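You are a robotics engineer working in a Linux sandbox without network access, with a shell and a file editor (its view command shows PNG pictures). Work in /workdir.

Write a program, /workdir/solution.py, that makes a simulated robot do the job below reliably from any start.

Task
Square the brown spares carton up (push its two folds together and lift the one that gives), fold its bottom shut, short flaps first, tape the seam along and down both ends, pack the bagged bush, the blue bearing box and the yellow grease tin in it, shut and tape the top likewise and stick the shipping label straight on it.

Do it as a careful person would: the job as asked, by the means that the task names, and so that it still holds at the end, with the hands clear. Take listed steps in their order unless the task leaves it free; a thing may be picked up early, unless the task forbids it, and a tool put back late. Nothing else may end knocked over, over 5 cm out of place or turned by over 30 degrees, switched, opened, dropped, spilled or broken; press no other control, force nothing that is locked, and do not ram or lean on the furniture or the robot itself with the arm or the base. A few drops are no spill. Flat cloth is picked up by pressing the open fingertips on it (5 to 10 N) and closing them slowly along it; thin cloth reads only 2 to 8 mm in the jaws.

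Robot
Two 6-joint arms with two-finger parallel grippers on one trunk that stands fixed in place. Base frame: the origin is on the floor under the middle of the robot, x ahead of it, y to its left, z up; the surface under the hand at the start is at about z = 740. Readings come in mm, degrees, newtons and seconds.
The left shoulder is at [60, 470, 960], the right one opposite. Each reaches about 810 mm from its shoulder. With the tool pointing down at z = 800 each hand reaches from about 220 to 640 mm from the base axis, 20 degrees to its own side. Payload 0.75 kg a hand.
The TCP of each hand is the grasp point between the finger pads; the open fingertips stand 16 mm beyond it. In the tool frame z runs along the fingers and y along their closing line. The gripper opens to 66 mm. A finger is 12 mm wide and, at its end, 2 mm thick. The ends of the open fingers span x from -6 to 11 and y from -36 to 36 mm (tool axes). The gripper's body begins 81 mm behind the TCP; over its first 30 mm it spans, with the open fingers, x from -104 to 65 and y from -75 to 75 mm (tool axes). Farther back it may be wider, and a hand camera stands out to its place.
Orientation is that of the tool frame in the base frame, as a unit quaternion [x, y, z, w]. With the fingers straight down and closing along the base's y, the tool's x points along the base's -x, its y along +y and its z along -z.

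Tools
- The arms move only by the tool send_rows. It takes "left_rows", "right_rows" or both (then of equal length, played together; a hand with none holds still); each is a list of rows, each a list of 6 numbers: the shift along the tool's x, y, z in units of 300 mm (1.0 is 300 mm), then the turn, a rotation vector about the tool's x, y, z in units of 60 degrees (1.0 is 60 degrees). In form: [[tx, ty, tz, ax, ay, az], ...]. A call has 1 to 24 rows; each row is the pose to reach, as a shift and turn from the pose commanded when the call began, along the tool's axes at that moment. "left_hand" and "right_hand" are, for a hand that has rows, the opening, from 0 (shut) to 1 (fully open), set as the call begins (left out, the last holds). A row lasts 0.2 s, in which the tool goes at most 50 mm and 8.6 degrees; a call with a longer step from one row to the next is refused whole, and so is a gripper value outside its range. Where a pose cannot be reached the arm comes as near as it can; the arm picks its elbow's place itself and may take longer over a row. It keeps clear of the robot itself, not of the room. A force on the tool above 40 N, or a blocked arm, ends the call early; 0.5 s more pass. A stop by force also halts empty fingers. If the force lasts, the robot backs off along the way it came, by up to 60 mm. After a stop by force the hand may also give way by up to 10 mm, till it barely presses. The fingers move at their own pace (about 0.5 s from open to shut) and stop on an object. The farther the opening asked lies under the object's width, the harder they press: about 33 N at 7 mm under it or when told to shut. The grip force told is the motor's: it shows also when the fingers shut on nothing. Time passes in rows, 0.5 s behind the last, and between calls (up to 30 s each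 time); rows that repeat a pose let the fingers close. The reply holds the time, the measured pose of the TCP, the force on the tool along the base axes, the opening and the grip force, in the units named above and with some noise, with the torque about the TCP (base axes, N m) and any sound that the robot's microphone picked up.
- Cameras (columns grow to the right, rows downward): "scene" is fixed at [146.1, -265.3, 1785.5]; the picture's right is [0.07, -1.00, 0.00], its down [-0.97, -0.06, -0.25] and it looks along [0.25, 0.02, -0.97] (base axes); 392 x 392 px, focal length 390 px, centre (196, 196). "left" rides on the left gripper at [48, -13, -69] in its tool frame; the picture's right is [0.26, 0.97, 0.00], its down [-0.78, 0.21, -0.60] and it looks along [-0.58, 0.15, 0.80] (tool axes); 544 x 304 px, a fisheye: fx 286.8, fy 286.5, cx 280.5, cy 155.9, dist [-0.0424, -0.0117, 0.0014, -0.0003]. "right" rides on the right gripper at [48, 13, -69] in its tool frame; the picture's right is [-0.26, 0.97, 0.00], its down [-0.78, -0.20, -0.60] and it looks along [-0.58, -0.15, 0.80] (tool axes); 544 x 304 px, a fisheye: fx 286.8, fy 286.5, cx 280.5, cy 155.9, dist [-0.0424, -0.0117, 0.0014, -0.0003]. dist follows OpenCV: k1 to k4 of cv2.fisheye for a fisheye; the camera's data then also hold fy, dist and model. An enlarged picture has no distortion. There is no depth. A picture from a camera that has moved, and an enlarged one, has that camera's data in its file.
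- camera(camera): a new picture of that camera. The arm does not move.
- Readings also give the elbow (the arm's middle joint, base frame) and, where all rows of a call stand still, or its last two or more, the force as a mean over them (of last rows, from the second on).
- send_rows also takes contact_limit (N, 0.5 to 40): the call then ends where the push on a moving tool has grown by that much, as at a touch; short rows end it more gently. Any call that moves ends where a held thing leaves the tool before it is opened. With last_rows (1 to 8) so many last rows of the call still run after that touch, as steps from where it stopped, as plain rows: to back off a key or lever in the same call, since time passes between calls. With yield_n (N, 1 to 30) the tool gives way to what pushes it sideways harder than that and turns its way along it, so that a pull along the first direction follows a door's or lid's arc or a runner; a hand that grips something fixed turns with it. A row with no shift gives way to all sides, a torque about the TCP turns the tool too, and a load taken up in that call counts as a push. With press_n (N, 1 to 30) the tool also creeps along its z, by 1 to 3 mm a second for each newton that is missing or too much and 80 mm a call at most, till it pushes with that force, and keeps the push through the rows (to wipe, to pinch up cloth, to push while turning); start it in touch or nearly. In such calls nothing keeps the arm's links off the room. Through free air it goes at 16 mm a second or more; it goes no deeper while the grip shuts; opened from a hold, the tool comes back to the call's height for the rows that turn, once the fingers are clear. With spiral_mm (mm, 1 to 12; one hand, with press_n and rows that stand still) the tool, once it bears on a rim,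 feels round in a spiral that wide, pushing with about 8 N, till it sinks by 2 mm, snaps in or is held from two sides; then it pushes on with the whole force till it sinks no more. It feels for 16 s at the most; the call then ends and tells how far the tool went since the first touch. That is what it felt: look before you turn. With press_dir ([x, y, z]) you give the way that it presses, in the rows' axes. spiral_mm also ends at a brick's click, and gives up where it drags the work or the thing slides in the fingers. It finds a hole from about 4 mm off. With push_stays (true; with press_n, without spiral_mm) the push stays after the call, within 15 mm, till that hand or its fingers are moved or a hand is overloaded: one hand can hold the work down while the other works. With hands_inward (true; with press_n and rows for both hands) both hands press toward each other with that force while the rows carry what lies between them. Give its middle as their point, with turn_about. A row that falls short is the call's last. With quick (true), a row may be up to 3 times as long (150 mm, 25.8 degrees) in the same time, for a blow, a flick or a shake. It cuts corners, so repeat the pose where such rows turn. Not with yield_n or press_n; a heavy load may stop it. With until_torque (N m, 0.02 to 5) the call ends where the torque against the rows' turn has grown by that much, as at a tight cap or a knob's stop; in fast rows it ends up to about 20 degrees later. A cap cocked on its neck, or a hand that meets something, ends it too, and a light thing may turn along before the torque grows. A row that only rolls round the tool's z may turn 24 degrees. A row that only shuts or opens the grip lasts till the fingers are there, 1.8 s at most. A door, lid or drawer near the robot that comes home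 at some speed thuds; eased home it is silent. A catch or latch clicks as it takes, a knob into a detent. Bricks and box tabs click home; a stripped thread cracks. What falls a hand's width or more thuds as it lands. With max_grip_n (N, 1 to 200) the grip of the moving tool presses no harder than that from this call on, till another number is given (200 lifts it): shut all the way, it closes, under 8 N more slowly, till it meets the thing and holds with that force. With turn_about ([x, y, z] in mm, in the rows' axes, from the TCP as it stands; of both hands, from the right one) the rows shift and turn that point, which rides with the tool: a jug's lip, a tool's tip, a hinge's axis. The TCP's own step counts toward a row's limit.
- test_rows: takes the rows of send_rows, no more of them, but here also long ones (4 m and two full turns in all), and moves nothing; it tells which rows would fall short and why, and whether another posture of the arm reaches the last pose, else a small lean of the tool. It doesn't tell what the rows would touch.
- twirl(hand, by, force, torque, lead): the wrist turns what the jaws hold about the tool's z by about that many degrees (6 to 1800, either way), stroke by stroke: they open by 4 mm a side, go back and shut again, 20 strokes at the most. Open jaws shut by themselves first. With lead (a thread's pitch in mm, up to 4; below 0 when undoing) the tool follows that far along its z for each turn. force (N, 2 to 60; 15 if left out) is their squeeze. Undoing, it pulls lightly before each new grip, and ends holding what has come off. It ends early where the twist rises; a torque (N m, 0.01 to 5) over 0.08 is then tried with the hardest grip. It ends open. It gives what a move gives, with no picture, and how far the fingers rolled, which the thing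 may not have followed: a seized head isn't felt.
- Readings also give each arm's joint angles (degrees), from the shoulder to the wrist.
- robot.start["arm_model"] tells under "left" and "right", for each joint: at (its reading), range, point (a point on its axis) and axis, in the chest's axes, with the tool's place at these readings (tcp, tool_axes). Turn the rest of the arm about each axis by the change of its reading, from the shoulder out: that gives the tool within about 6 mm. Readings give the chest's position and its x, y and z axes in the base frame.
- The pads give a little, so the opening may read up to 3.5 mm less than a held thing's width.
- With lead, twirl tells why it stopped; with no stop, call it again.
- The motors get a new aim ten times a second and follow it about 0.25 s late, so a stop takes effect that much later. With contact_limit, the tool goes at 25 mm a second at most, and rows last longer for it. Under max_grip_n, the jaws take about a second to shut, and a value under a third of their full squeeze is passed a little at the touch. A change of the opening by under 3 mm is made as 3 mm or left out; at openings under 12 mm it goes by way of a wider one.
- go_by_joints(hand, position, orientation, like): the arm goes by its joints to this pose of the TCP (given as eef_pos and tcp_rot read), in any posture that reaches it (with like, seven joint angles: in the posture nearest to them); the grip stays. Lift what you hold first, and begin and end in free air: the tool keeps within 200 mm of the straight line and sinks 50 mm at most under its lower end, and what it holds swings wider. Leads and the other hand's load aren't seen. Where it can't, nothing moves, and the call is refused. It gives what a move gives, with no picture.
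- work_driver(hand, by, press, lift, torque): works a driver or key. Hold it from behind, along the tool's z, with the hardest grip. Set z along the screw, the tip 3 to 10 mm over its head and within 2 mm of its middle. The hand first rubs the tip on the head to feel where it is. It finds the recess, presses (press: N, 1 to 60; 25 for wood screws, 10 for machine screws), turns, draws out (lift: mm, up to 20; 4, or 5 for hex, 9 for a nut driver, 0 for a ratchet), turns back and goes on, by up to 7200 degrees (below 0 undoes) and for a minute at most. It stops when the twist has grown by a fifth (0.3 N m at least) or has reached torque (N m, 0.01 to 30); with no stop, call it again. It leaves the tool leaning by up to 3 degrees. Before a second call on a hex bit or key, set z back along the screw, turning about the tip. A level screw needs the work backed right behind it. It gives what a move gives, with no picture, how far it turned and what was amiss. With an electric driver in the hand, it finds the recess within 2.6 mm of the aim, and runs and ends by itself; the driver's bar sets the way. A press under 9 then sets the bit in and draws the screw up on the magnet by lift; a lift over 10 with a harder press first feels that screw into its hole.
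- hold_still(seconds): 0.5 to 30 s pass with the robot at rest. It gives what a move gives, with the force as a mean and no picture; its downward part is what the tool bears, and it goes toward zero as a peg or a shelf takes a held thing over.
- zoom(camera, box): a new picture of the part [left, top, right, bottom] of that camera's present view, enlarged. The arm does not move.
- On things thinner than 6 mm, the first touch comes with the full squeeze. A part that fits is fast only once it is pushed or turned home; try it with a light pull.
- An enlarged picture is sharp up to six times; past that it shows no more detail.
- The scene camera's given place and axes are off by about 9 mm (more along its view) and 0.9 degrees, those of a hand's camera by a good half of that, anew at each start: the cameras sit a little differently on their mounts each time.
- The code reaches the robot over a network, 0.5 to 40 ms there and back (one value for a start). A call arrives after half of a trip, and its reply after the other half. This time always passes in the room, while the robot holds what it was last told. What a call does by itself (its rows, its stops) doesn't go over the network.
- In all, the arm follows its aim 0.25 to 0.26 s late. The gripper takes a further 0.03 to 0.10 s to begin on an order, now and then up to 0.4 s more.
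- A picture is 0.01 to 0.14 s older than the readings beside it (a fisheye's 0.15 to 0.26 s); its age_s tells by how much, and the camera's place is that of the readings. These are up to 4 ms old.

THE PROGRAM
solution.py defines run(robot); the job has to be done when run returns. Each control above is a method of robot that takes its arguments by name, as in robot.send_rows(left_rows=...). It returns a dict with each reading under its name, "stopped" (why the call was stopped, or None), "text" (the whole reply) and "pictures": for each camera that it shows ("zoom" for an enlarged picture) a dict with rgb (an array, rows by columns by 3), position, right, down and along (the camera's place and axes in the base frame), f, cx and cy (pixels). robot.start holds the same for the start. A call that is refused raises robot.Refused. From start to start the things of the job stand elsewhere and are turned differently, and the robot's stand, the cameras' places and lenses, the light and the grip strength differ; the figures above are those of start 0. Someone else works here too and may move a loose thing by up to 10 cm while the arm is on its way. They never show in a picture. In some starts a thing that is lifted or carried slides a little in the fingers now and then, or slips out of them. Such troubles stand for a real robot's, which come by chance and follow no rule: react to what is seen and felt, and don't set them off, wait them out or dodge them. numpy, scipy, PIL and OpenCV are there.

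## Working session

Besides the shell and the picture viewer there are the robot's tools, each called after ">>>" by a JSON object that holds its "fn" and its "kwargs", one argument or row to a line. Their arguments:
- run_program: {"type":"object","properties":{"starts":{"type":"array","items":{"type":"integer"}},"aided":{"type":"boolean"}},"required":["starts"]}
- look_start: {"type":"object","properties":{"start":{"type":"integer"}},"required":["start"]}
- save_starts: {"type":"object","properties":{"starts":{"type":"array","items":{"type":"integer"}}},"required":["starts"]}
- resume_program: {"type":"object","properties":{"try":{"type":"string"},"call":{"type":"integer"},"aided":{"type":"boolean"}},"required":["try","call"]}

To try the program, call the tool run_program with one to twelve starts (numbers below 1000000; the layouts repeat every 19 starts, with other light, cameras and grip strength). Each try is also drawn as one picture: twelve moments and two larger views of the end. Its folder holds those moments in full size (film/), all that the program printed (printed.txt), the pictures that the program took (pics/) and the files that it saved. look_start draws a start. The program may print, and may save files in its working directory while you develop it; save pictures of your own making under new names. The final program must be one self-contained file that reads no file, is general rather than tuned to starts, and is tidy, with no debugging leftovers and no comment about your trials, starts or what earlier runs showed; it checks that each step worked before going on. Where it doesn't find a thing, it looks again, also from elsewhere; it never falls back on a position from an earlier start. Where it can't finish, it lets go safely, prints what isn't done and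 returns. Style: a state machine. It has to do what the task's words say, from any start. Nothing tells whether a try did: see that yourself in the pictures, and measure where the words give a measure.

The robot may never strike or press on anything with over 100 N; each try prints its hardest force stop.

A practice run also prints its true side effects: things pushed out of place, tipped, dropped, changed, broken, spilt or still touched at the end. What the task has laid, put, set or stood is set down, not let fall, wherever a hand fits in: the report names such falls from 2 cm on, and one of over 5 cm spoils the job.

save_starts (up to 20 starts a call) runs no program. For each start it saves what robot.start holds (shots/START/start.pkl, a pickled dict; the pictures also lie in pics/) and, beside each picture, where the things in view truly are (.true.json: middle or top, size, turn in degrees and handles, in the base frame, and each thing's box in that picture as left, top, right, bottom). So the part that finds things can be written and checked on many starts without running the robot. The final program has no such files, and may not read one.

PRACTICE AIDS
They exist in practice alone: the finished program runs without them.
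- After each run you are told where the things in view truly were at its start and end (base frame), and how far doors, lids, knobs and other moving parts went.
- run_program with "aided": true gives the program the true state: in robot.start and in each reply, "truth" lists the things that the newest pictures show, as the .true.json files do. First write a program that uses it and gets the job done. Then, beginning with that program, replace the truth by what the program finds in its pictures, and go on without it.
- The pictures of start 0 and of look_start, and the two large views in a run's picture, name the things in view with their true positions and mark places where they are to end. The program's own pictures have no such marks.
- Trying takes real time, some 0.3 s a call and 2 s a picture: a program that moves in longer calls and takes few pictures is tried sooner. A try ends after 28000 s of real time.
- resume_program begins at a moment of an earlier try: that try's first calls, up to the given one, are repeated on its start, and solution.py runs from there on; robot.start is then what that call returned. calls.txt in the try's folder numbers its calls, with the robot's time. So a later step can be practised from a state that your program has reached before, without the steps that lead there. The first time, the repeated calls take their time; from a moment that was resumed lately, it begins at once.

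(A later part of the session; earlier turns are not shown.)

```bash
cd /workdir; ls runs/065_start14 | head -100; grep -vE "^CHOSE|STANCE \[|TRUTH" runs/065_start14/log.txt | cut -c1-220 | tail -80
```

```text
calls.txt
ck_304_pack.pkl
ck_324_fold_shorts.pkl
ck_324_pack.pkl
ck_332_crease_shorts.pkl
ck_351_ready_gun.pkl
ck_356_fold_longs.pkl
ck_372_take_gun.pkl
ck_383_tape.pkl
ck_424_check_tape.pkl
film
film.png
log.txt
packed323.pkl
packed323.png
pics
printed.txt
solution.py
v306z.pkl
v306z.png
v307z.pkl
v307z.png
v311r.pkl
v311r.png
v324z.pkl
v324z.png
v325z.pkl
v325z.png
v335z.pkl
v335z.png
v344z.pkl
v344z.png
v353z.pkl
v353z.png
v356r.pkl
v356r.png
v358z.pkl
v358z.png
v375r.pkl
v375r.png
v385r.pkl
v385r.png
v386z.pkl
v386z.png
resumed pack 304 2.0
== pack #304 t 0
   stance err [-4.1 -2.4  0.4]
   ITEM yellow [313.  43.] err [-3.6  0.2] 0 z [740.0, 770.0] tilt 0
CARRY right yellow grease tin 102 [ 78.  31.  93. -32.  41.  70.] [ 45.  22.  73. -17. 108. 141.]
   ITEM yellow [312.  39.] err [-5.4 -4.1] 0 z [740.0, 770.0] tilt 0
#314 at r p [313  39 767] e [ 1.2  0.  -0.1] F [-1 -4  2] w 66.0 q [ 69  46  82 -31  34  63]
#320 down r p [ 373 -234  776] e [-0.8 -0.9  5.1] F [-3 -1 12] w 48.0 q [ 45  40  91 -16  72 152]
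   ITEM yellow [ 374. -233.] err [ 0.9 -1.3] 0 z [742.0, 781.0] tilt 8
== pack #324 t 549
== fold_shorts #324 t 549
   stance err [-3.9 -2.4  0.5]
#331 shorts l p [ 351 -133  865] e [0.7 1.  2.4] F [0 1 4] w 30.0 q [66 48 62 -9 30 10]
#331 shorts r p [ 411 -246  860] e [ 0.4 -4.1 -1.4] F [0 0 5] w 30.0 q [ 25  22 101  18  59  77]
== crease_shorts #332 t 561
   stance err [-4.4 -2.   0.4]
#338 down r p [ 333 -102  842] e [-3.7  2.3 -0.5] F [-1  2  4] w 65.7 q [53 30 90  0 60 24]
  STOP #340 stopped in row 2 (right hand): the held thing left the tool; the commanded pose is now the measured one
#341 pinch r p [328 -85 834] e [ 2.8 -1.1  4.6] F [-1 -4 -2] w 5.4 q [55 32 88  0 59 26]
   stance err [-4.5 -2.5  0.3]
#347 down r p [ 427 -279  841] e [-0.4 -6.1 -1.4] F [2 0 6] w 65.7 q [ 27  22 103   0  54   1]
#350 pinch r p [ 434 -290  829] e [-4.5  3.3 -0.9] F [-2  1  4] w 6.9 q [ 25  24 103   1  53  -2]
== ready_gun #351 t 595
   stance err [-4.1 -2.4  0.1]
   GUN [ 497. -604.] 19 err [-2.2  2.  -0.1]
   gun -35 (340, -520, 960) 43 101
== fold_longs #356 t 601
   stance err [-3.9 -2.5  0.1]
   long 10 lag [-2.5 -2.1] extra [0. 0.] [82.7 10.8 62.2] [-82.8  48.5  63.3]
   long 30 lag [ 4.  -3.1] extra [-0.4 -0.3] [63.9 11.5 56.6] [-59.5  47.7  49.8]
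   long 50 lag [ 7.2 -3. ] extra [ 0.2 -0.9] [49.1 11.4 44.8] [-43.6  47.7  35.8]
   long 50 lag [ 4.9 -3. ] extra [ 1.4 -1. ] [47.  11.6 43.4] [-43.6  47.7  35.8]
   long 70 lag [-0.4 -4. ] extra [ 2.3 -1. ] [31.1 13.2 22.4] [-28.9  49.2  19.5]
   long 90 lag [-4. -3.] extra [ 2.2 -1. ] [22.8 13.1 -1.1] [-23.2  49.7  -0. ]
#368 longs l p [ 391 -153  862] e [ 0.3  3.3 -4. ] F [-2  3 11] w 0.0 q [63 56 47  0 35 -3]
#368 longs r p [ 343 -158  861] e [-1.8 -1.2 -3. ] F [-2 -3  7] w 0.0 q [  25   27  110 -116  -66   48]
#372 hold l p [348 -93 862] e [ 9.1  5.  -3.4] F [ 3 -3 11] w 66.0 q [64 40 79 -4 18  0]
#372 hold r p [ 321 -223  941] e [-0.5  0.1 -2.3] F [ 2  2 -1] w 0.0 q [  16   10  118 -123  -76   53]
== take_gun #372 t 629
   GUN [ 497. -604.] 19
   gun -35 (340, -520, 960) 43 101
#378 at r p [ 436 -653  758] e [-1.2 -0.6  0.3] F [-3  1  5] w 45.3 q [-40  31 121  76  29  54]
== tape #383 t 655
   gun in hand: roller [-0.4 -4.2  1. ]
   INHAND mid [ 4.3  4.5 -4.9] handle [ 3.9  2.  -7.5] roller~ [ 4.8  8.1 -1. ] w 21.9 33.1
# 388 [-165.7  -60.   -35. ] [0. 0.] roller [  -0.5 -167.2  -58.9] w 21.9 felt -0.4 L [ 10.  95. 122.]
# 389 [-141.7  -60.   -35. ] [0. 0.] roller [  -1.4 -142.9  -59.6] w 21.9 felt -0.4 L [ 10.  95. 122.]
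# 390 [-135.7  -60.   -35. ] [5. 0.] roller [   0.  -134.2  -58.4] w 21.9 felt 3.8 L [ 10.  95. 122.]
# 391 [-135.7  -60.   -35. ] [6.9 0. ] roller [  -1.4 -133.6  -59. ] w 21.9 felt 4.8 L [ 10.  95. 122.]
# 392 [-135.7  -60.   -35. ] [7.7 0. ] roller [  -0.8 -132.2  -58.2] w 21.9 felt 6.2 L [ 10.  95. 122.]
# 393 [-135.7  -40.   -35. ] [7.7 0. ] roller [  -2.7 -130.9  -40.7] w 21.9 felt 6.6 L [ 10.  95. 122.]
# 394 [-135.7  -20.   -35. ] [7.7 0. ] roller [  -2.7 -130.3  -20. ] w 21.9 felt 5.5 L [ 10.  95. 122.]
# 395 [-135.7   -4.   -35. ] [7.7 0. ] roller [  -2.2 -130.8   -4.4] w 21.9 felt 5.4 L [ 10.  95. 122.]
# 397 [-117.3   19.    10. ] [0. 0.] roller [   2.  -117.    23.3] w 21.9 felt -0.3 L [ 10.  96. 121.]
# 398 [-117.3   14.    10. ] [ 0. -8.] roller [  -5.5 -115.3   10. ] w 21.9 felt 0.1 L [ 10.  96. 121.]
# 399 [10. 10. 18.] [ 0. -8.] roller [-3.2  3.2  8.2] w 21.9 felt -2.0 L [ 10.  96. 121.]
# 405 [105.  10.  50.] [ 0. -7.] roller [ -4.5 107.5   3.1] w 21.9 felt -2.7 L [ 69.  95. 120.]
# 406 [118.7  10.   57. ] [ 0. -6.] roller [ -3.8 120.6   1.8] w 21.9 felt -2.6 L [ 69.  95. 120.]
# 407 [139.4 -14.   62. ] [0. 0.] roller [ -2.7 147.6 -10.7] w 21.9 felt 1.5 L [ 69.  95. 120.]
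# 408 [133.4 -14.   62. ] [-5.  0.] roller [ -3.7 142.1 -16.1] w 22.2 felt 4.9 L [ 69.  96. 119.]
# 409 [133.4 -30.   62. ] [-5.  0.] roller [ -3.2 139.7 -26.1] w 22.5 felt 4.5 L [ 69.  96. 119.]
# 410 [133.4 -45.   62. ] [-5.  0.] roller [ -3.8 139.2 -41.4] w 22.5 felt 4.9 L [ 69.  96. 119.]
# 411 [133.4 -60.   62. ] [-5.  0.] roller [ -4.5 138.3 -55.8] w 22.5 felt 4.8 L [ 69.  96. 119.]
# 413 [153.1 -55.   22. ] [-3.  0.] roller [ -0.2 151.8 -50.7] w 22.5 felt 0.6 L [ 69.  95. 121.]
# 415 [187.1 -55.   55. ] [0. 0.] roller [ -1.  189.3 -52.3] w 22.5 felt -0.3 L [ 69.  95. 121.]
  STOP #416 stopped in row 5 (right hand): the arm was blocked; the commanded pose is now the measured one
TROUBLE tape stopped in row 5 (right hand): the arm was blocked; the commanded pose is now the measured one | order:249 < play:303 < move:278 < go:1588 < run:1639 < tape:2053
  STOP #417 stopped in row 6 (right hand): the arm was blocked (hand on the robot's body); the commanded pose is now the measured one
== check_tape #424 t 745
END t 745 calls 424 ['shut and tape its top', 'stick the label on'] {'make_room': 1, 'tape': 1}
```

```bash
cd /workdir; wc -l dev/p*.py; cat dev/p8_tool.py
```

```text
    94 dev/p1_geo.py
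   263 dev/p2_arm.py
   209 dev/p3_see.py
   172 dev/p4_plan.py
   127 dev/p5_cal.py
   177 dev/p6_find.py
   416 dev/p7_act.py
   285 dev/p8_tool.py
   498 dev/p9_job.py
  2241 total


# ---------------------------------------------------------------- the tape gun

ROLLER, ROLLER_RADIUS, GUN_WEIGHT = V(104, -60, 0), 12.0, 5.0
GUN = V([0, 0, 0, 56], [90, -48, 0, 30], [-110, -27, 0, 18], [-172, -27, 0, 18])  # the gun as balls
HANDLE = (19.5, 24.5)  # what the jaws read on its handle
WALL = END + ROLLER_RADIUS  # from the carton's middle to the roller on an end wall
TAIL = 60.0  # how far the tape runs down each end


def gun_blocks(gun):
    return [block(gun @ shift(x, y), *size) for x, y, size in
            ((0, 0, (108, 58)), (80, -42, (76, 62, 54)), (-120, -27, (140, 24, 30)))]


def gun_grip(tilt):
    return shift(-72, -27, -11) @ turn(y=-tilt) @ DOWN @ turn(z=180)


GRIP = gun_grip(35)  # the hand's pose on the gun while it tapes


def gun_at(y, z, lean):
    """The gun on its roller in a stance's frame, ready to roll to the left."""
    return shift(0, y, z) @ turn(x=-lean) @ facing((0, 0, 0), -X, -Y) @ shift(*-ROLLER)


def gun_push(gun, grip, force=NO_PUSH):
    """What the hand exerts to bear the gun and to press its roller with this force."""
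    hand = (gun @ grip)[:3, 3]
    torque = np.cross(apply(gun, ROLLER) - hand, force) + np.cross(apply(gun, V(-12, -10, 0)) - hand, GUN_WEIGHT * Z)
    return np.r_[force + GUN_WEIGHT * Z, torque / 1000]


def stroke_way(stance, top, lean):
    """The hand's way along the seam and back in outline, where the gun leans so on the first wall."""
    points = [(-WALL - 55, 45, 0), (-WALL - 30, -TAIL, lean), (-WALL, -TAIL, lean), (-WALL, 5, lean), (-WALL, 14, lean + 10), (-130, 17, -10),
              (-124, 19, 0), (-115, 15, 10), (10, 12, 18), (WALL, 12, 60), (WALL, -TAIL, 62), (WALL, -TAIL, 22), (WALL + 40, -55, 55),
              (WALL + 30, 50, 30), (0, 70, 15), (-WALL - 55, 45, 0)]
    return [stance @ gun_at(y, top + z, tilt) @ GRIP for y, z, tilt in points]


def gun_approach(gun, grip=GRIP):
    return [shift(z=130) @ gun @ grip, shift(z=30) @ gun @ grip @ shift(z=-30), gun @ grip]


def gun_transit(gun, end, x, y, z):
    """The hand's way from above the lying gun to the pose end. It rolls while it points down, so that the gun hangs in the jaws."""
    lifted = gun_approach(gun)[0]
    upright = facing((0, 0, 0), -Z, lifted[:3, 1])
    swing = (bearing(end[:3, 1]) - bearing(upright[:3, 1])) % 360
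    return [lifted] + [shift(x, y, z) @ turn(z=swing * t) @ upright for t in np.linspace(0, 1, 4)] + [end]


def plan_gun(arm, gun, stance, top, blocks):
    """The lean on the first wall and the transit that suit the stroke best, and the joints above the gun; None if nothing does."""
    _, q = rate(arm, gun_approach(gun), blocks, 45)
    if q is None or gap(hand_hull(gun @ GRIP, 45), [TRUNK]) < 8:
        return None
    arm.load = carried(inv(GRIP), GUN)
    stroking, lean = min((rate(arm, stroke_way(stance, top, lean), blocks, 22)[0] + abs(lean + 35) / 2, lean) for lean in (-45, -35, -25))
    first = stroke_way(stance, top, lean)[0]
    moving, via = min((rate(arm, gun_transit(gun, first, *via), blocks + [carton_block(stance, top + 20)], 22, q)[0] + via[2] / 10, via)
                      for via in itertools.product((340, 400), (-520, -580), (960, 1030, 1100)))
    arm.load = NO_LOAD
    say('   gun', lean, via, *[round(min(c, 999)) for c in (moving - 90, stroking)])  # DEV
    return (lean, via, q) if stroking + moving < np.inf else None


def handy_gun_places(gun, table, blocks, sweep):
    """Places for the gun, clear of the blocks and the sweep, where the hand has room to take it for taping; the nearest first."""
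    places = [level(x, y, GUN_LEVEL, 10) for x in range(420, 541, 20) for y in range(-740, -559, 20)]
    places = [T for T in places if gap(hand_hull(T @ GRIP, 45), [TRUNK]) > 15 and gap(carried(T, GUN), blocks) > 20
              and inside(table, carried(T, GUN)).min() > 25 and gap(sweep, gun_blocks(T)) > ELBOW_ROOM + 15]
    return sorted(places, key=lambda T: norm(T[:2, 3] - gun[:2, 3]))


def grasp_gun(rig, gun, grip=GRIP):
    """From above the gun, close the right hand on its handle."""
    way = gun_approach(gun, grip)
    rig.move({'right': way[1]}, grip={'right': 45})
    rig.settle(['right'])
    rig.move({'right': way[2]}, step=10, push={'right': -2 * Z})
    show(rig, 'at', ['right'])  # DEV
    rig.grip({'right': 0}, 6)
    expect(HANDLE[0] < rig.width('right') < HANDLE[1], "the jaws missed the tape gun's handle")
    rig.arm['right'].load = carried(inv(grip), GUN)
    rig.move({'right': shift(z=30) @ gun @ grip}, step=8, push={'right': gun_push(gun, grip)})


def release_gun(rig, gun, grip=GRIP):
    """From above its place, lay the gun down and let go."""
    way = gun_approach(gun, grip)
    rig.move({'right': shift(z=35) @ way[2]}, step=25, swing=5, push={'right': gun_push(gun, grip)})
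    rig.move({'right': way[2]}, step=6, push={'right': NO_PUSH})
    show(rig, 'down', ['right'])  # DEV
    rig.arm['right'].load = NO_LOAD
    rig.move({'right': way[2:] * 3 + way[1::-1]}, step=20, grip={'right': 45})


def shift_gun(rig, gun, goal, blocks):
    """Lift the gun a little, with a hand that stands more upright, and lay it down at the goal."""
    def make(tilt):
        down, up = (gun_approach(T, gun_grip(tilt)) for T in (gun, goal))
        return down + [shift(z=35) @ down[-1], shift(z=35) @ up[-1]] + up[::-1]

    (tilt,), q = choose(rig.arm['right'], make, [(20,), (10,), (0,)], blocks, 45)
    travel(rig, 'right', q, blocks + gun_blocks(gun))
    grasp_gun(rig, gun, gun_grip(tilt))
    release_gun(rig, goal, gun_grip(tilt))


def corner_hold(stance, top, lift=0.0):
    """The left hand on the far flap's corner, out of the gun's way."""
    head = V(sin(40), cos(40), 0)
    return stance @ tips_at(V(58, 85, top + 3 + lift), -head * sin(58) - Z * cos(58), V(head[1], -head[0], 0))


class Stroke:
    """The gun's roller, led over a carton by its y, its height over the top and the gun's lean."""

    def __init__(self, rig, stance, top, grip):
        self.rig, self.stance, self.top, self.grip = rig, stance, top, grip
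        self.width = rig.width('right')

    def go(self, points, force=(0, 0), step=4):
        guns = [self.stance @ gun_at(y, self.top + z, lean) for y, z, lean in points]
        push = gun_push(guns[-1], self.grip, self.stance[:3, :3] @ V(0, *force))
        self.rig.move({'right': [gun @ self.grip for gun in guns]}, step=step, swing=5, push={'right': push})
        say('#', self.rig.robot.n, V(*points[-1]), V(*force), 'roller', self.roller(), 'w', self.rig.width('right'), 'felt %.1f' % self.felt(np.sign(points[-1][0])), 'L', apply(inv(self.stance), self.rig.pose('left')[:3, 3]).round())  # DEV

    def roller(self):
        return apply(inv(self.stance) @ self.rig.pose('right') @ inv(self.grip), ROLLER) - self.top * Z

    def felt(self, side):
        """The roller's push on an end wall, from the twist in the wrist."""
        tool = self.rig.pose('right')
        free, pressing = (gun_push(tool @ inv(self.grip), self.grip, -side * force * self.stance[:3, 1])[3:] @ tool[:3, 2]
                          for force in (0, 1))
        return (-V(*self.rig.reading['right_torque']) @ tool[:3, 2] - free) / (pressing - free)

    def on_wall(self, side, y, heights, lean):
        """Roll along an end wall, hard enough for the tape to stick but not to pry the jaws open; returns the wall's y."""
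        push, wall = 5.0, None
        for z in heights:
            for _ in range(5):
                self.go([(y, z, lean)] * 2, (-side * push, 0))
                felt = self.felt(side)
                if felt < 2:
                    y -= side * 5
                    continue
                wall = wall or self.roller()[1] + side * felt
                if felt > 4.9 or self.rig.width('right') > self.width + 0.5:
                    break
                push = min(push + min(1.2 * (5.4 - felt), 2.5), 12)
            expect(wall, "the roller does not meet the carton's end")
        return wall

    def run(self, lean):
        """Tape up the right end, along the seam and down the left end, and cut; the left hand holds the carton."""
        rig, stance, top = self.rig, self.stance, self.top
        rig.stay(['left'], push={'left': -16 * Z})
        self.go([(-WALL - 30, -TAIL, lean)], step=15)
        self.go([(-WALL - 6, -TAIL, lean)], step=6)
        off = np.clip(self.on_wall(-1, -WALL, (-TAIL, -40, -20, -4), lean) + WALL, -8, 8)
        self.go([(off - WALL, 5, lean), (off - WALL, 14, lean + 10), (off - 124, 19, 0), (off - 115, 19, 10)])
        self.go([(off - 115, 14, 10)] * 3, (0, -8))
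        z = np.clip(self.roller()[2], 4, 20)
        self.go([(-60, z, 15), (10, z, 18)], (0, -8), 8)
        rig.move({'left': shift(*stance[:3, :3] @ V(0, 5, 25)) @ rig.aim('left')}, step=10, push={'left': NO_PUSH})
        rig.move({'left': [corner_hold(stance, top, 30), corner_hold(stance, top, 8)]}, step=20, swing=3, grip={'left': 20})
        rig.move({'left': corner_hold(stance, top)}, step=5)
        rig.stay(['left'], push={'left': -16 * Z})
        self.go([(60, z, 30), (105, z, 50)], (0, -7), 8)
        self.go([(off + 121, z, 57)], (0, -6))
        self.go([(off + WALL + 6, 8, 62), (off + WALL + 6, -14, 62)])
        wall = self.on_wall(1, off + WALL, (-14, -30, -45, -TAIL), 62)
        self.go([(wall + 2, -TAIL, 37), (wall + 6, 5 - TAIL, 22)], (-3, 0))
        self.go([(wall + 24, 5 - TAIL, 45), (wall + 40, 5 - TAIL, 55)], step=5)
        self.go([(wall + 30, -20, 45), (wall + 30, 50, 30)], step=8)
        self.go([(0, 70, 15), (-WALL - 55, 45, 0)], step=25)


# ---------------------------------------------------------------- the things to pack

FLOOR, PACKING_LEAN = 2 * CARD, 28
# places in the carton: clear of the short flaps' sweep, and turned so that the hand has the most room between the walls
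BERTHS = {BUSH: level(-28, 31, FLOOR, 127.5), BOX: level(30, 0, FLOOR, 315), TIN: level(-28, -36, FLOOR, 232.5)}


def item_block(name, pose):
    width, height = ITEMS[name]
    return block(pose @ shift(z=height / 2), *[width] * (1 + (name == BOX)), height)


def item_grip(name, turned, lean):
    height = ITEMS[name][1]
    tips = height / 3
    return turn(z=turned) @ shift(z=(height + tips) / 2) @ turn(y=-lean) @ DOWN @ shift(-3, 0, (height - tips) / 2 - 16)


def in_carton(pose):
    return pose[2, 3] > TABLE + 1


def item_way(hand, name, pose, grip, looking):
    """The hand's way down to a thing at this pose; it begins clear of the carton, or where the camera sees the thing."""
    T = pose @ grip
    if in_carton(pose):
        return [shift(z=2 * OPEN_END - 30) @ T, shift(z=30) @ T, T]
    return [aimed(hand, T, pose[:3, 3], 215) if looking else shift(z=90) @ T, shift(z=35) @ T, T]


def plan_carry(arm, name, source, target, blocks):
    """The least awkward grips on a thing at its old and its new place, each with the joints above it; None if there are none."""
    def rated(pose, lean, step, looking):
        grips = [item_grip(name, turned, lean) for turned in range(0, 360, step)]
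        return min(((*rate(arm, item_way(arm.hand, name, pose, grip, looking), blocks, 66 if looking else ITEMS[name][0] + 8), grip)
                    for grip in grips), key=lambda entry: entry[0])

    best = np.inf, None
    for lean in (PACKING_LEAN,) if in_carton(target) else (0, 15, 30):
        pick = rated(source, lean, 90 if name == BOX else 30, True)
        put = pick[1] is not None and rated(target, lean, 360 if in_carton(target) else 90 if name == BOX else 30, False)
        if put and pick[0] + put[0] < best[0]:
            best = pick[0] + put[0], (pick[:0:-1], put[:0:-1])
    say('CARRY', arm.hand, name, round(min(best[0], 999)), *[w[1].round() for w in best[1] or []])  # DEV
    return best[1]


def grasp_item(rig, hand, name, way):
    rig.move({hand: way[1]}, step=25)
    rig.settle([hand])
    rig.move({hand: way[2]}, step=10)
    show(rig, 'at', [hand])  # DEV
    expect(rig.pose(hand)[2, 3] - way[2][2, 3] < 8, f'the fingers came down on the {name}')
    rig.grip({hand: 0}, 5)
    expect(-8 < rig.width(hand) - ITEMS[name][0] < 5, f'the jaws missed the {name}')
    rig.arm[hand].load = V([0, 0, 10, 36])
    rig.move({hand: way[1::-1]}, step=20)


def release_item(rig, hand, name, way):
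    rig.move({hand: way[1]}, step=20)
    rig.settle([hand], 3, 1)
    rig.move({hand: shift(z=-3) @ way[2]}, step=6)
    show(rig, 'down', [hand])  # DEV
    expect(rig.pose(hand)[2, 3] - way[2][2, 3] < 12, f'the {name} came down on something')
    rig.arm[hand].load = NO_LOAD
    rig.grip({hand: rig.width(hand) + 10})
    rig.move({hand: way[1::-1]}, step=20)


# ---------------------------------------------------------------- the label

PINCH = -45.0  # where the jaws take the label's free end


def label_pinch(label, x, z, flip, aside, pitch):
    """The fingertips at x and z from the label's pinched spot, one over the other."""
    return label @ shift(PINCH + x, 0, z) @ turn(z=aside) @ tips_at(V(0, 0, 0), V(cos(pitch), 0, -sin(pitch)), flip * V(sin(pitch), 0, cos(pitch)))


def peeling_way(label, *hold):
    return [label_pinch(label, x, z, *hold) for x, z in ((-40, 70), (-40, 0), (0, 0), (-15, 25), (-65, 80), (-65, 170))]


def laying_way(label, *hold):
    return [label_pinch(label, x, z, *hold, pitch) for x, z, pitch in
            ((25, 110, 25), (25, 60, 25), (15, 35, 25), (8, 12, 27), (8, 17, 27), (-25, 17, 27), (-85, 80, 27))]


def dab_at(label, x, z, lean, flip):
    """The right fingertips over a line across the label."""
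    return label @ tips_at(V(x, 0, z + 5 * sin(lean)), V(-sin(lean), 0, -cos(lean)), flip * Y)


def dab(rig, label, x, *hold):
    """Press the label down with the right fingertips, and keep them there."""
    if rig.arm['right'].push.any():
        rig.move({'right': shift(z=15) @ rig.aim('right')}, step=8, push={'right': NO_PUSH})
    rig.move({'right': dab_at(label, x, 16, *hold)}, step=20)
    rig.move({'right': dab_at(label, x, 0, *hold)}, step=6)
    rig.stay(['right'], push={'right': -8 * Z})
```

```bash
cd /workdir; cat dev/p1_geo.py dev/p2_arm.py
```

```text
import itertools
from collections import Counter
from contextlib import suppress
from functools import cached_property

import cv2
import numpy as np
from numpy.linalg import inv, norm
from scipy import ndimage
from scipy.optimize import least_squares
from scipy.spatial.transform import Rotation

# ---------------------------------------------------------------- geometry (mm, degrees, 4x4 poses)

HANDS = ('left', 'right')
TABLE = 740.0


def V(*a):
    return np.array(a, float)


X, Y, Z = np.eye(3)


def unit(v):
    return np.asarray(v, float) / norm(v)


def sin(a):
    return np.sin(np.radians(a))


def cos(a):
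    return np.cos(np.radians(a))


def wrap(a, period=360):
    return (a + period / 2) % period - period / 2


def bearing(v):
    return np.degrees(np.arctan2(v[1], v[0]))


def shift(x=0.0, y=0.0, z=0.0):
    T = np.eye(4)
    T[:3, 3] = x, y, z
    return T


def turn(x=0.0, y=0.0, z=0.0):
    T = np.eye(4)
    T[:3, :3] = cv2.Rodrigues(np.radians(V(x, y, z)))[0]
    return T


def small(v):
    return shift(*v[:3]) @ turn(*v[3:6])


def rotvec(R):
    return np.degrees(Rotation.from_matrix(R[:3, :3]).as_rotvec())


def local(A, B):
    """Shift and turn from pose A to pose B along A's axes."""
    D = inv(A) @ B
    return np.r_[D[:3, 3], rotvec(D)]


def apply(T, points):
    return np.asarray(points, float) @ T[:3, :3].T + T[:3, 3]


def facing(point, z, y):
    """Pose at the point with this z axis and its y axis as near to y as can be."""
    T = shift(*point)
    z = unit(z)
    x = unit(np.cross(y, z))
    T[:3, :3] = np.column_stack([x, np.cross(z, x), z])
    return T


def level(x, y, z=TABLE, yaw=0.0):
    return shift(x, y, z) @ turn(z=yaw)


def heading(T):
    return bearing(T[:2, 0])


DOWN = turn(y=180)


# ---------------------------------------------------------------- arms

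SHOULDER = {'left': V(60, 470, 960), 'right': V(60, -470, 960)}
SIGN = {'left': -1, 'right': 1}
UPPER, ELBOW_OFFSET, FORE, WRIST = 305.9, 11.23, 300.0, 199.7
LIMITS = V([-175, 175], [-104, 70], [2, 178], [-175, 175], [-105, 126], [-175, 175])
FRICTION = V(0.08, 0.74, 0.42, 0.16, 0.2, 0.16)  # degrees by which a joint trails its command
STIFFNESS = V(84, 280, 230, 60, 96, 12)  # N m per radian
NO_PUSH, NO_LOAD = np.zeros(3), np.zeros((0, 4))


class Trouble(Exception):
    """A step did not work out."""


def expect(condition, trouble):
    if not condition:
        raise Trouble(trouble)


def links(hand, q):
    """Poses of the shoulder, the elbow, the forearm's end, the wrist and the TCP."""
    s = SIGN[hand]
    shoulder = shift(*SHOULDER[hand]) @ turn(z=s * q[0])
    elbow = shoulder @ turn(y=q[1] + ELBOW_OFFSET) @ shift(z=UPPER) @ turn(y=q[2] - ELBOW_OFFSET)
    fore = elbow @ shift(z=FORE) @ turn(z=s * q[3])
    wrist = fore @ turn(y=q[4])
    return shoulder, elbow, fore, wrist, wrist @ turn(z=s * q[5]) @ shift(z=WRIST)


def forward(hand, q):
    return links(hand, q)[-1]


def inverse(hand, T):
    """Both elbow-up joint solutions for a TCP pose; none where it is out of reach."""
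    s = SIGN[hand]
    w = T[:3, 3] - T[:3, 2] * WRIST - SHOULDER[hand]
    d = norm(w)
    if not 30 < d < UPPER + FORE - 0.5:
        return []
    azimuth, polar = bearing(w), bearing([w[2], norm(w[:2])])
    q2 = polar - np.degrees(np.arccos((UPPER ** 2 + d * d - FORE ** 2) / (2 * UPPER * d))) - ELBOW_OFFSET
    pitch = polar + np.degrees(np.arccos((FORE ** 2 + d * d - UPPER ** 2) / (2 * FORE * d)))
    M = (turn(z=azimuth) @ turn(y=pitch)).T @ T
    q4, q5, q6 = bearing(M[:2, 2]), np.degrees(np.arccos(np.clip(M[2, 2], -1, 1))), bearing([-M[2, 0], M[2, 1]])
    q = V(s * azimuth, q2, pitch - q2, s * q4, q5, s * q6)
    return [q, twin(q)]


def twin(q):
    """The other posture of the wrist that gives the same pose."""
    return V(*q[:3], wrap(q[3] + 180), -q[4], wrap(q[5] + 180))


def margin(q):
    return np.minimum(q - LIMITS[:, 0], LIMITS[:, 1] - q).min()


def jacobian(hand, q):
    """TCP motion (m, rad; base axes) for each joint's motion (rad)."""
    shoulder, elbow, fore, wrist, tool = links(hand, q)
    s = SIGN[hand]
    axes = np.array([s * Z, shoulder[:3, 1], elbow[:3, 1], s * fore[:3, 2], fore[:3, 1], s * tool[:3, 2]])
    pivots = np.array([T[:3, 3] for T in (shoulder, shoulder, elbow, fore, fore, fore)])
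    return np.hstack([np.cross(axes, tool[:3, 3] - pivots) / 1000, axes]).T


def sag(q):
    """Degrees by which the joints sink under the arm's own weight."""
    upper, fore, tool = sin(q[1] + ELBOW_OFFSET), sin(q[1] + q[2]), forward('right', np.r_[0, q[1:]])[0, 2]
    return V(0, 1.1 * upper + 0.42 * fore + 0.4 * tool, 0.38 * fore + 0.35 * tool, 0, 0, 0)


class Arm:
    """One arm: its calibration, where it is, where it should be and what it was told."""

    def __init__(self, hand):
        self.hand = hand
        self.offset = np.zeros(6)  # true minus read joint angles
        self.base = np.zeros(3)  # true minus given place of the shoulder
        self.mount = np.zeros(6)  # true against given place of the camera
        self.read = self.goal = self.sent = None
        self.way = np.zeros(6)  # side of the friction on which each joint lies
        self.trim = np.zeros(6)
        self.push = np.zeros(6)  # force and torque that the tool should exert
        self.load = NO_LOAD  # balls that fill what the hand carries, in the tool's frame

    @property
    def pose(self):
        return shift(*self.base) @ forward(self.hand, self.read + self.offset)

    @property
    def aim(self):
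        return shift(*self.base) @ forward(self.hand, self.goal + self.offset)

    def solve(self, T, near=None, room=1.5):
        found = [q - self.offset for q in inverse(self.hand, shift(*-self.base) @ T)]
        if near is not None:
            found.sort(key=lambda q: np.abs(q - near).sum())
        return found[0] if found and margin(found[0]) > room else None

    def command(self, q, push):
        """The joint command that brings the soft arm to q while it exerts this push."""
        self.way = np.clip(self.way + 2 * (q - self.goal), -1, 1)
        self.goal, self.push = q, push
        bend = np.degrees(jacobian(self.hand, q).T @ push / STIFFNESS)
        sent = q - sag(q) + self.way * FRICTION + self.trim + bend
        return np.clip(sent, LIMITS[:, 0] + 0.3, LIMITS[:, 1] - 0.3)

    def rest(self):
        """After a stop the robot takes the measured pose as its command."""
        self.goal, self.sent = self.read.copy(), self.read.copy()
        self.way, self.trim, self.push = np.zeros((3, 6))


class Rig:
    """The robot, moved and read in calibrated poses."""

    def __init__(self, robot):
        self.robot = robot
        self.reading = {}
        self.arm = {hand: Arm(hand) for hand in HANDS}
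        self.scene_mount = np.zeros(6)
        self.scene_given = robot.start['pictures']['scene']
        self.balance = {camera: tint(data['rgb']) for camera, data in robot.start['pictures'].items()}
        self.note(robot.start)
        self.rest()

    def rest(self):
        for arm in self.arm.values():
            arm.rest()

    def note(self, reply):
        self.reading.update({k: v for k, v in reply.items() if k.startswith(HANDS)})
        for hand, arm in self.arm.items():
            arm.read = np.delete(V(*self.reading[hand + '_joint angles']), 2)
            if arm.sent is not None and abs(wrap(arm.read[3] - arm.sent[3])) > 90:
                arm.goal, arm.sent = twin(arm.goal), twin(arm.sent)
        return reply

    def order(self, control, commands, **arguments):
        """Call a control that brings the arms to these joint commands."""
        try:
            reply = getattr(self.robot, control)(**arguments)
        except self.robot.Refused as refusal:
            for hand in commands:
                self.arm[hand].goal = self.arm[hand].read
            raise Trouble(f'the robot refused a move: {refusal}')
        for hand, q in commands.items():
            self.arm[hand].sent = q
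        if self.note(reply)['stopped']:
            self.rest()
            raise Trouble(reply['stopped'])

    def pose(self, hand):
        return self.arm[hand].pose

    def aim(self, hand):
        return self.arm[hand].aim

    def force(self, hand):
        return V(*self.reading[hand + '_force'])

    def width(self, hand):
        return self.reading[hand + '_grip_width']

    def move(self, ways, step=40, swing=7, **options):
        """Go straight through each hand's poses."""
        ways = {hand: list(np.reshape(way, (-1, 4, 4))) for hand, way in ways.items()}
        count = max(map(len, ways.values()))
        ways = {hand: [self.aim(hand)] + way + way[-1:] * (count - len(way)) for hand, way in ways.items()}
        paths = {hand: [self.arm[hand].goal] for hand in ways}
        for i in range(count):
            legs = {hand: local(way[i], way[i + 1]) for hand, way in ways.items()}
            rows = int(max(max(norm(leg[:3]) / step, norm(leg[3:]) / swing) for leg in legs.values())) + 1
            for hand, leg in legs.items():
                for j in range(1, rows + 1):
                    T = ways[hand][i] @ small(leg * j / rows)
                    q = self.arm[hand].solve(T, paths[hand][-1])
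                    expect(q is not None, f'the {hand} hand cannot reach {T[:3, 3].round()}')
                    paths[hand].append(q)
        self.play({hand: path[1:] for hand, path in paths.items()}, **options)

    def play(self, paths, push=None, grip=None, **options):
        """Play joint paths; the pushes change evenly on the way, the grips at its start."""
        count = len(next(iter(paths.values())))
        joints = {}
        for hand, path in paths.items():
            arm = self.arm[hand]
            end = np.r_[push[hand], 0, 0, 0][:6] if hand in (push or {}) else arm.push
            pushes = np.linspace(arm.push, end, count + 1)[1:]
            joints[hand] = [arm.sent] + [arm.command(q, w) for q, w in zip(path, pushes)]
        rows = []
        for i in range(count):
            legs = [local(forward(hand, q[i]), forward(hand, q[i + 1])) for hand, q in joints.items()]
            jolt = max(np.abs(q[i + 1] - q[i]).max() for q in joints.values())
            parts = int(max(jolt / 13, *(max(norm(leg[:3]) / 47, norm(leg[3:]) / 8.2) for leg in legs))) + 1
            rows += [{hand: q[i] + (q[i + 1] - q[i]) * (j + 1) / parts for hand, q in joints.items()}
                     for j in range(parts)]
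        options.update({hand + '_hand': float(np.clip(mm / 66, 0, 1)) for hand, mm in (grip or {}).items()})
        for first in range(0, len(rows), 24):
            part = rows[first:first + 24]
            for hand in paths:
                start = forward(hand, self.arm[hand].sent)
                options[hand + '_rows'] = [(local(start, forward(hand, row[hand])) / np.repeat([300, 60], 3)).tolist()
                                           for row in part]
            self.order('send_rows', part[-1], **options)

    def stay(self, hands, rows=3, **options):
        self.play({hand: [self.arm[hand].goal] * rows for hand in hands}, **options)

    def settle(self, hands, within=1.5, tries=2):
        """Take up what the soft joints still lack."""
        for _ in range(tries):
            late = [hand for hand in hands if norm(local(self.pose(hand), self.aim(hand))[:3]) > within]
            if not late:
                break
            for arm in (self.arm[hand] for hand in late):
                lack = arm.goal - arm.read
                arm.way = np.where(np.abs(lack) > 0.15, np.sign(lack), arm.way)
                arm.trim = np.clip(arm.trim + 0.8 * lack, -3, 3)
            self.stay(late, 2)

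    def grip(self, openings, rows=4, **options):
        self.stay(openings, rows, grip=openings, **options)

    def jump(self, hand, q):
        """Go to these joint readings through free air; gently if the elbow is stretched, where haste reads as a blow."""
        arm = self.arm[hand]
        arm.trim = np.zeros(6)
        if min(q[2], arm.goal[2]) < 60 and (V(q[4], arm.goal[4]) * np.sign(q[4])).min() > 15:
            shares = (1 - cos(np.linspace(0, 180, int(np.abs(q - arm.goal).max() / 7) + 5)[1:])) / 2
            return self.play({hand: arm.goal + np.outer(shares, q - arm.goal)}, push={hand: NO_PUSH})
        sent = arm.command(q, np.zeros(6))
        told = forward(hand, sent)
        self.order('go_by_joints', {hand: sent}, hand=hand, position=told[:3, 3].tolist(), like=np.insert(sent, 2, 0).tolist(),
                   orientation=Rotation.from_matrix(told[:3, :3]).as_quat().tolist())

    def picture(self, camera, data):
        view = View(data, self.balance[camera])
        if camera == 'scene':
            seat = View(self.scene_given).pose
            view.pose = seat @ small(self.scene_mount) @ inv(seat) @ view.pose
        else:
            arm = self.arm[camera]
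            view.on_tool = inv(forward(camera, arm.read)) @ view.pose
            view.joints = arm.read
            view.pose = arm.pose @ remount(view.on_tool, arm.mount)
        return view

    def see(self, camera):
        return self.picture(camera, self.note(self.robot.camera(camera=camera))['pictures'][camera])

    def look(self, point, size):
        """An enlarged scene picture of about this many mm round a point."""
        whole = self.picture('scene', self.scene_given)
        half = min(size / 2 * whole.f[0] / norm(point - whole.pose[:3, 3]), whole.centre.min() - 1)
        u = np.clip(whole.project(point), half, 2 * whole.centre - half)
        reply = self.robot.zoom(camera='scene', box=np.r_[u - half, u + half].tolist())
        return self.picture('scene', reply['pictures']['zoom'])
```

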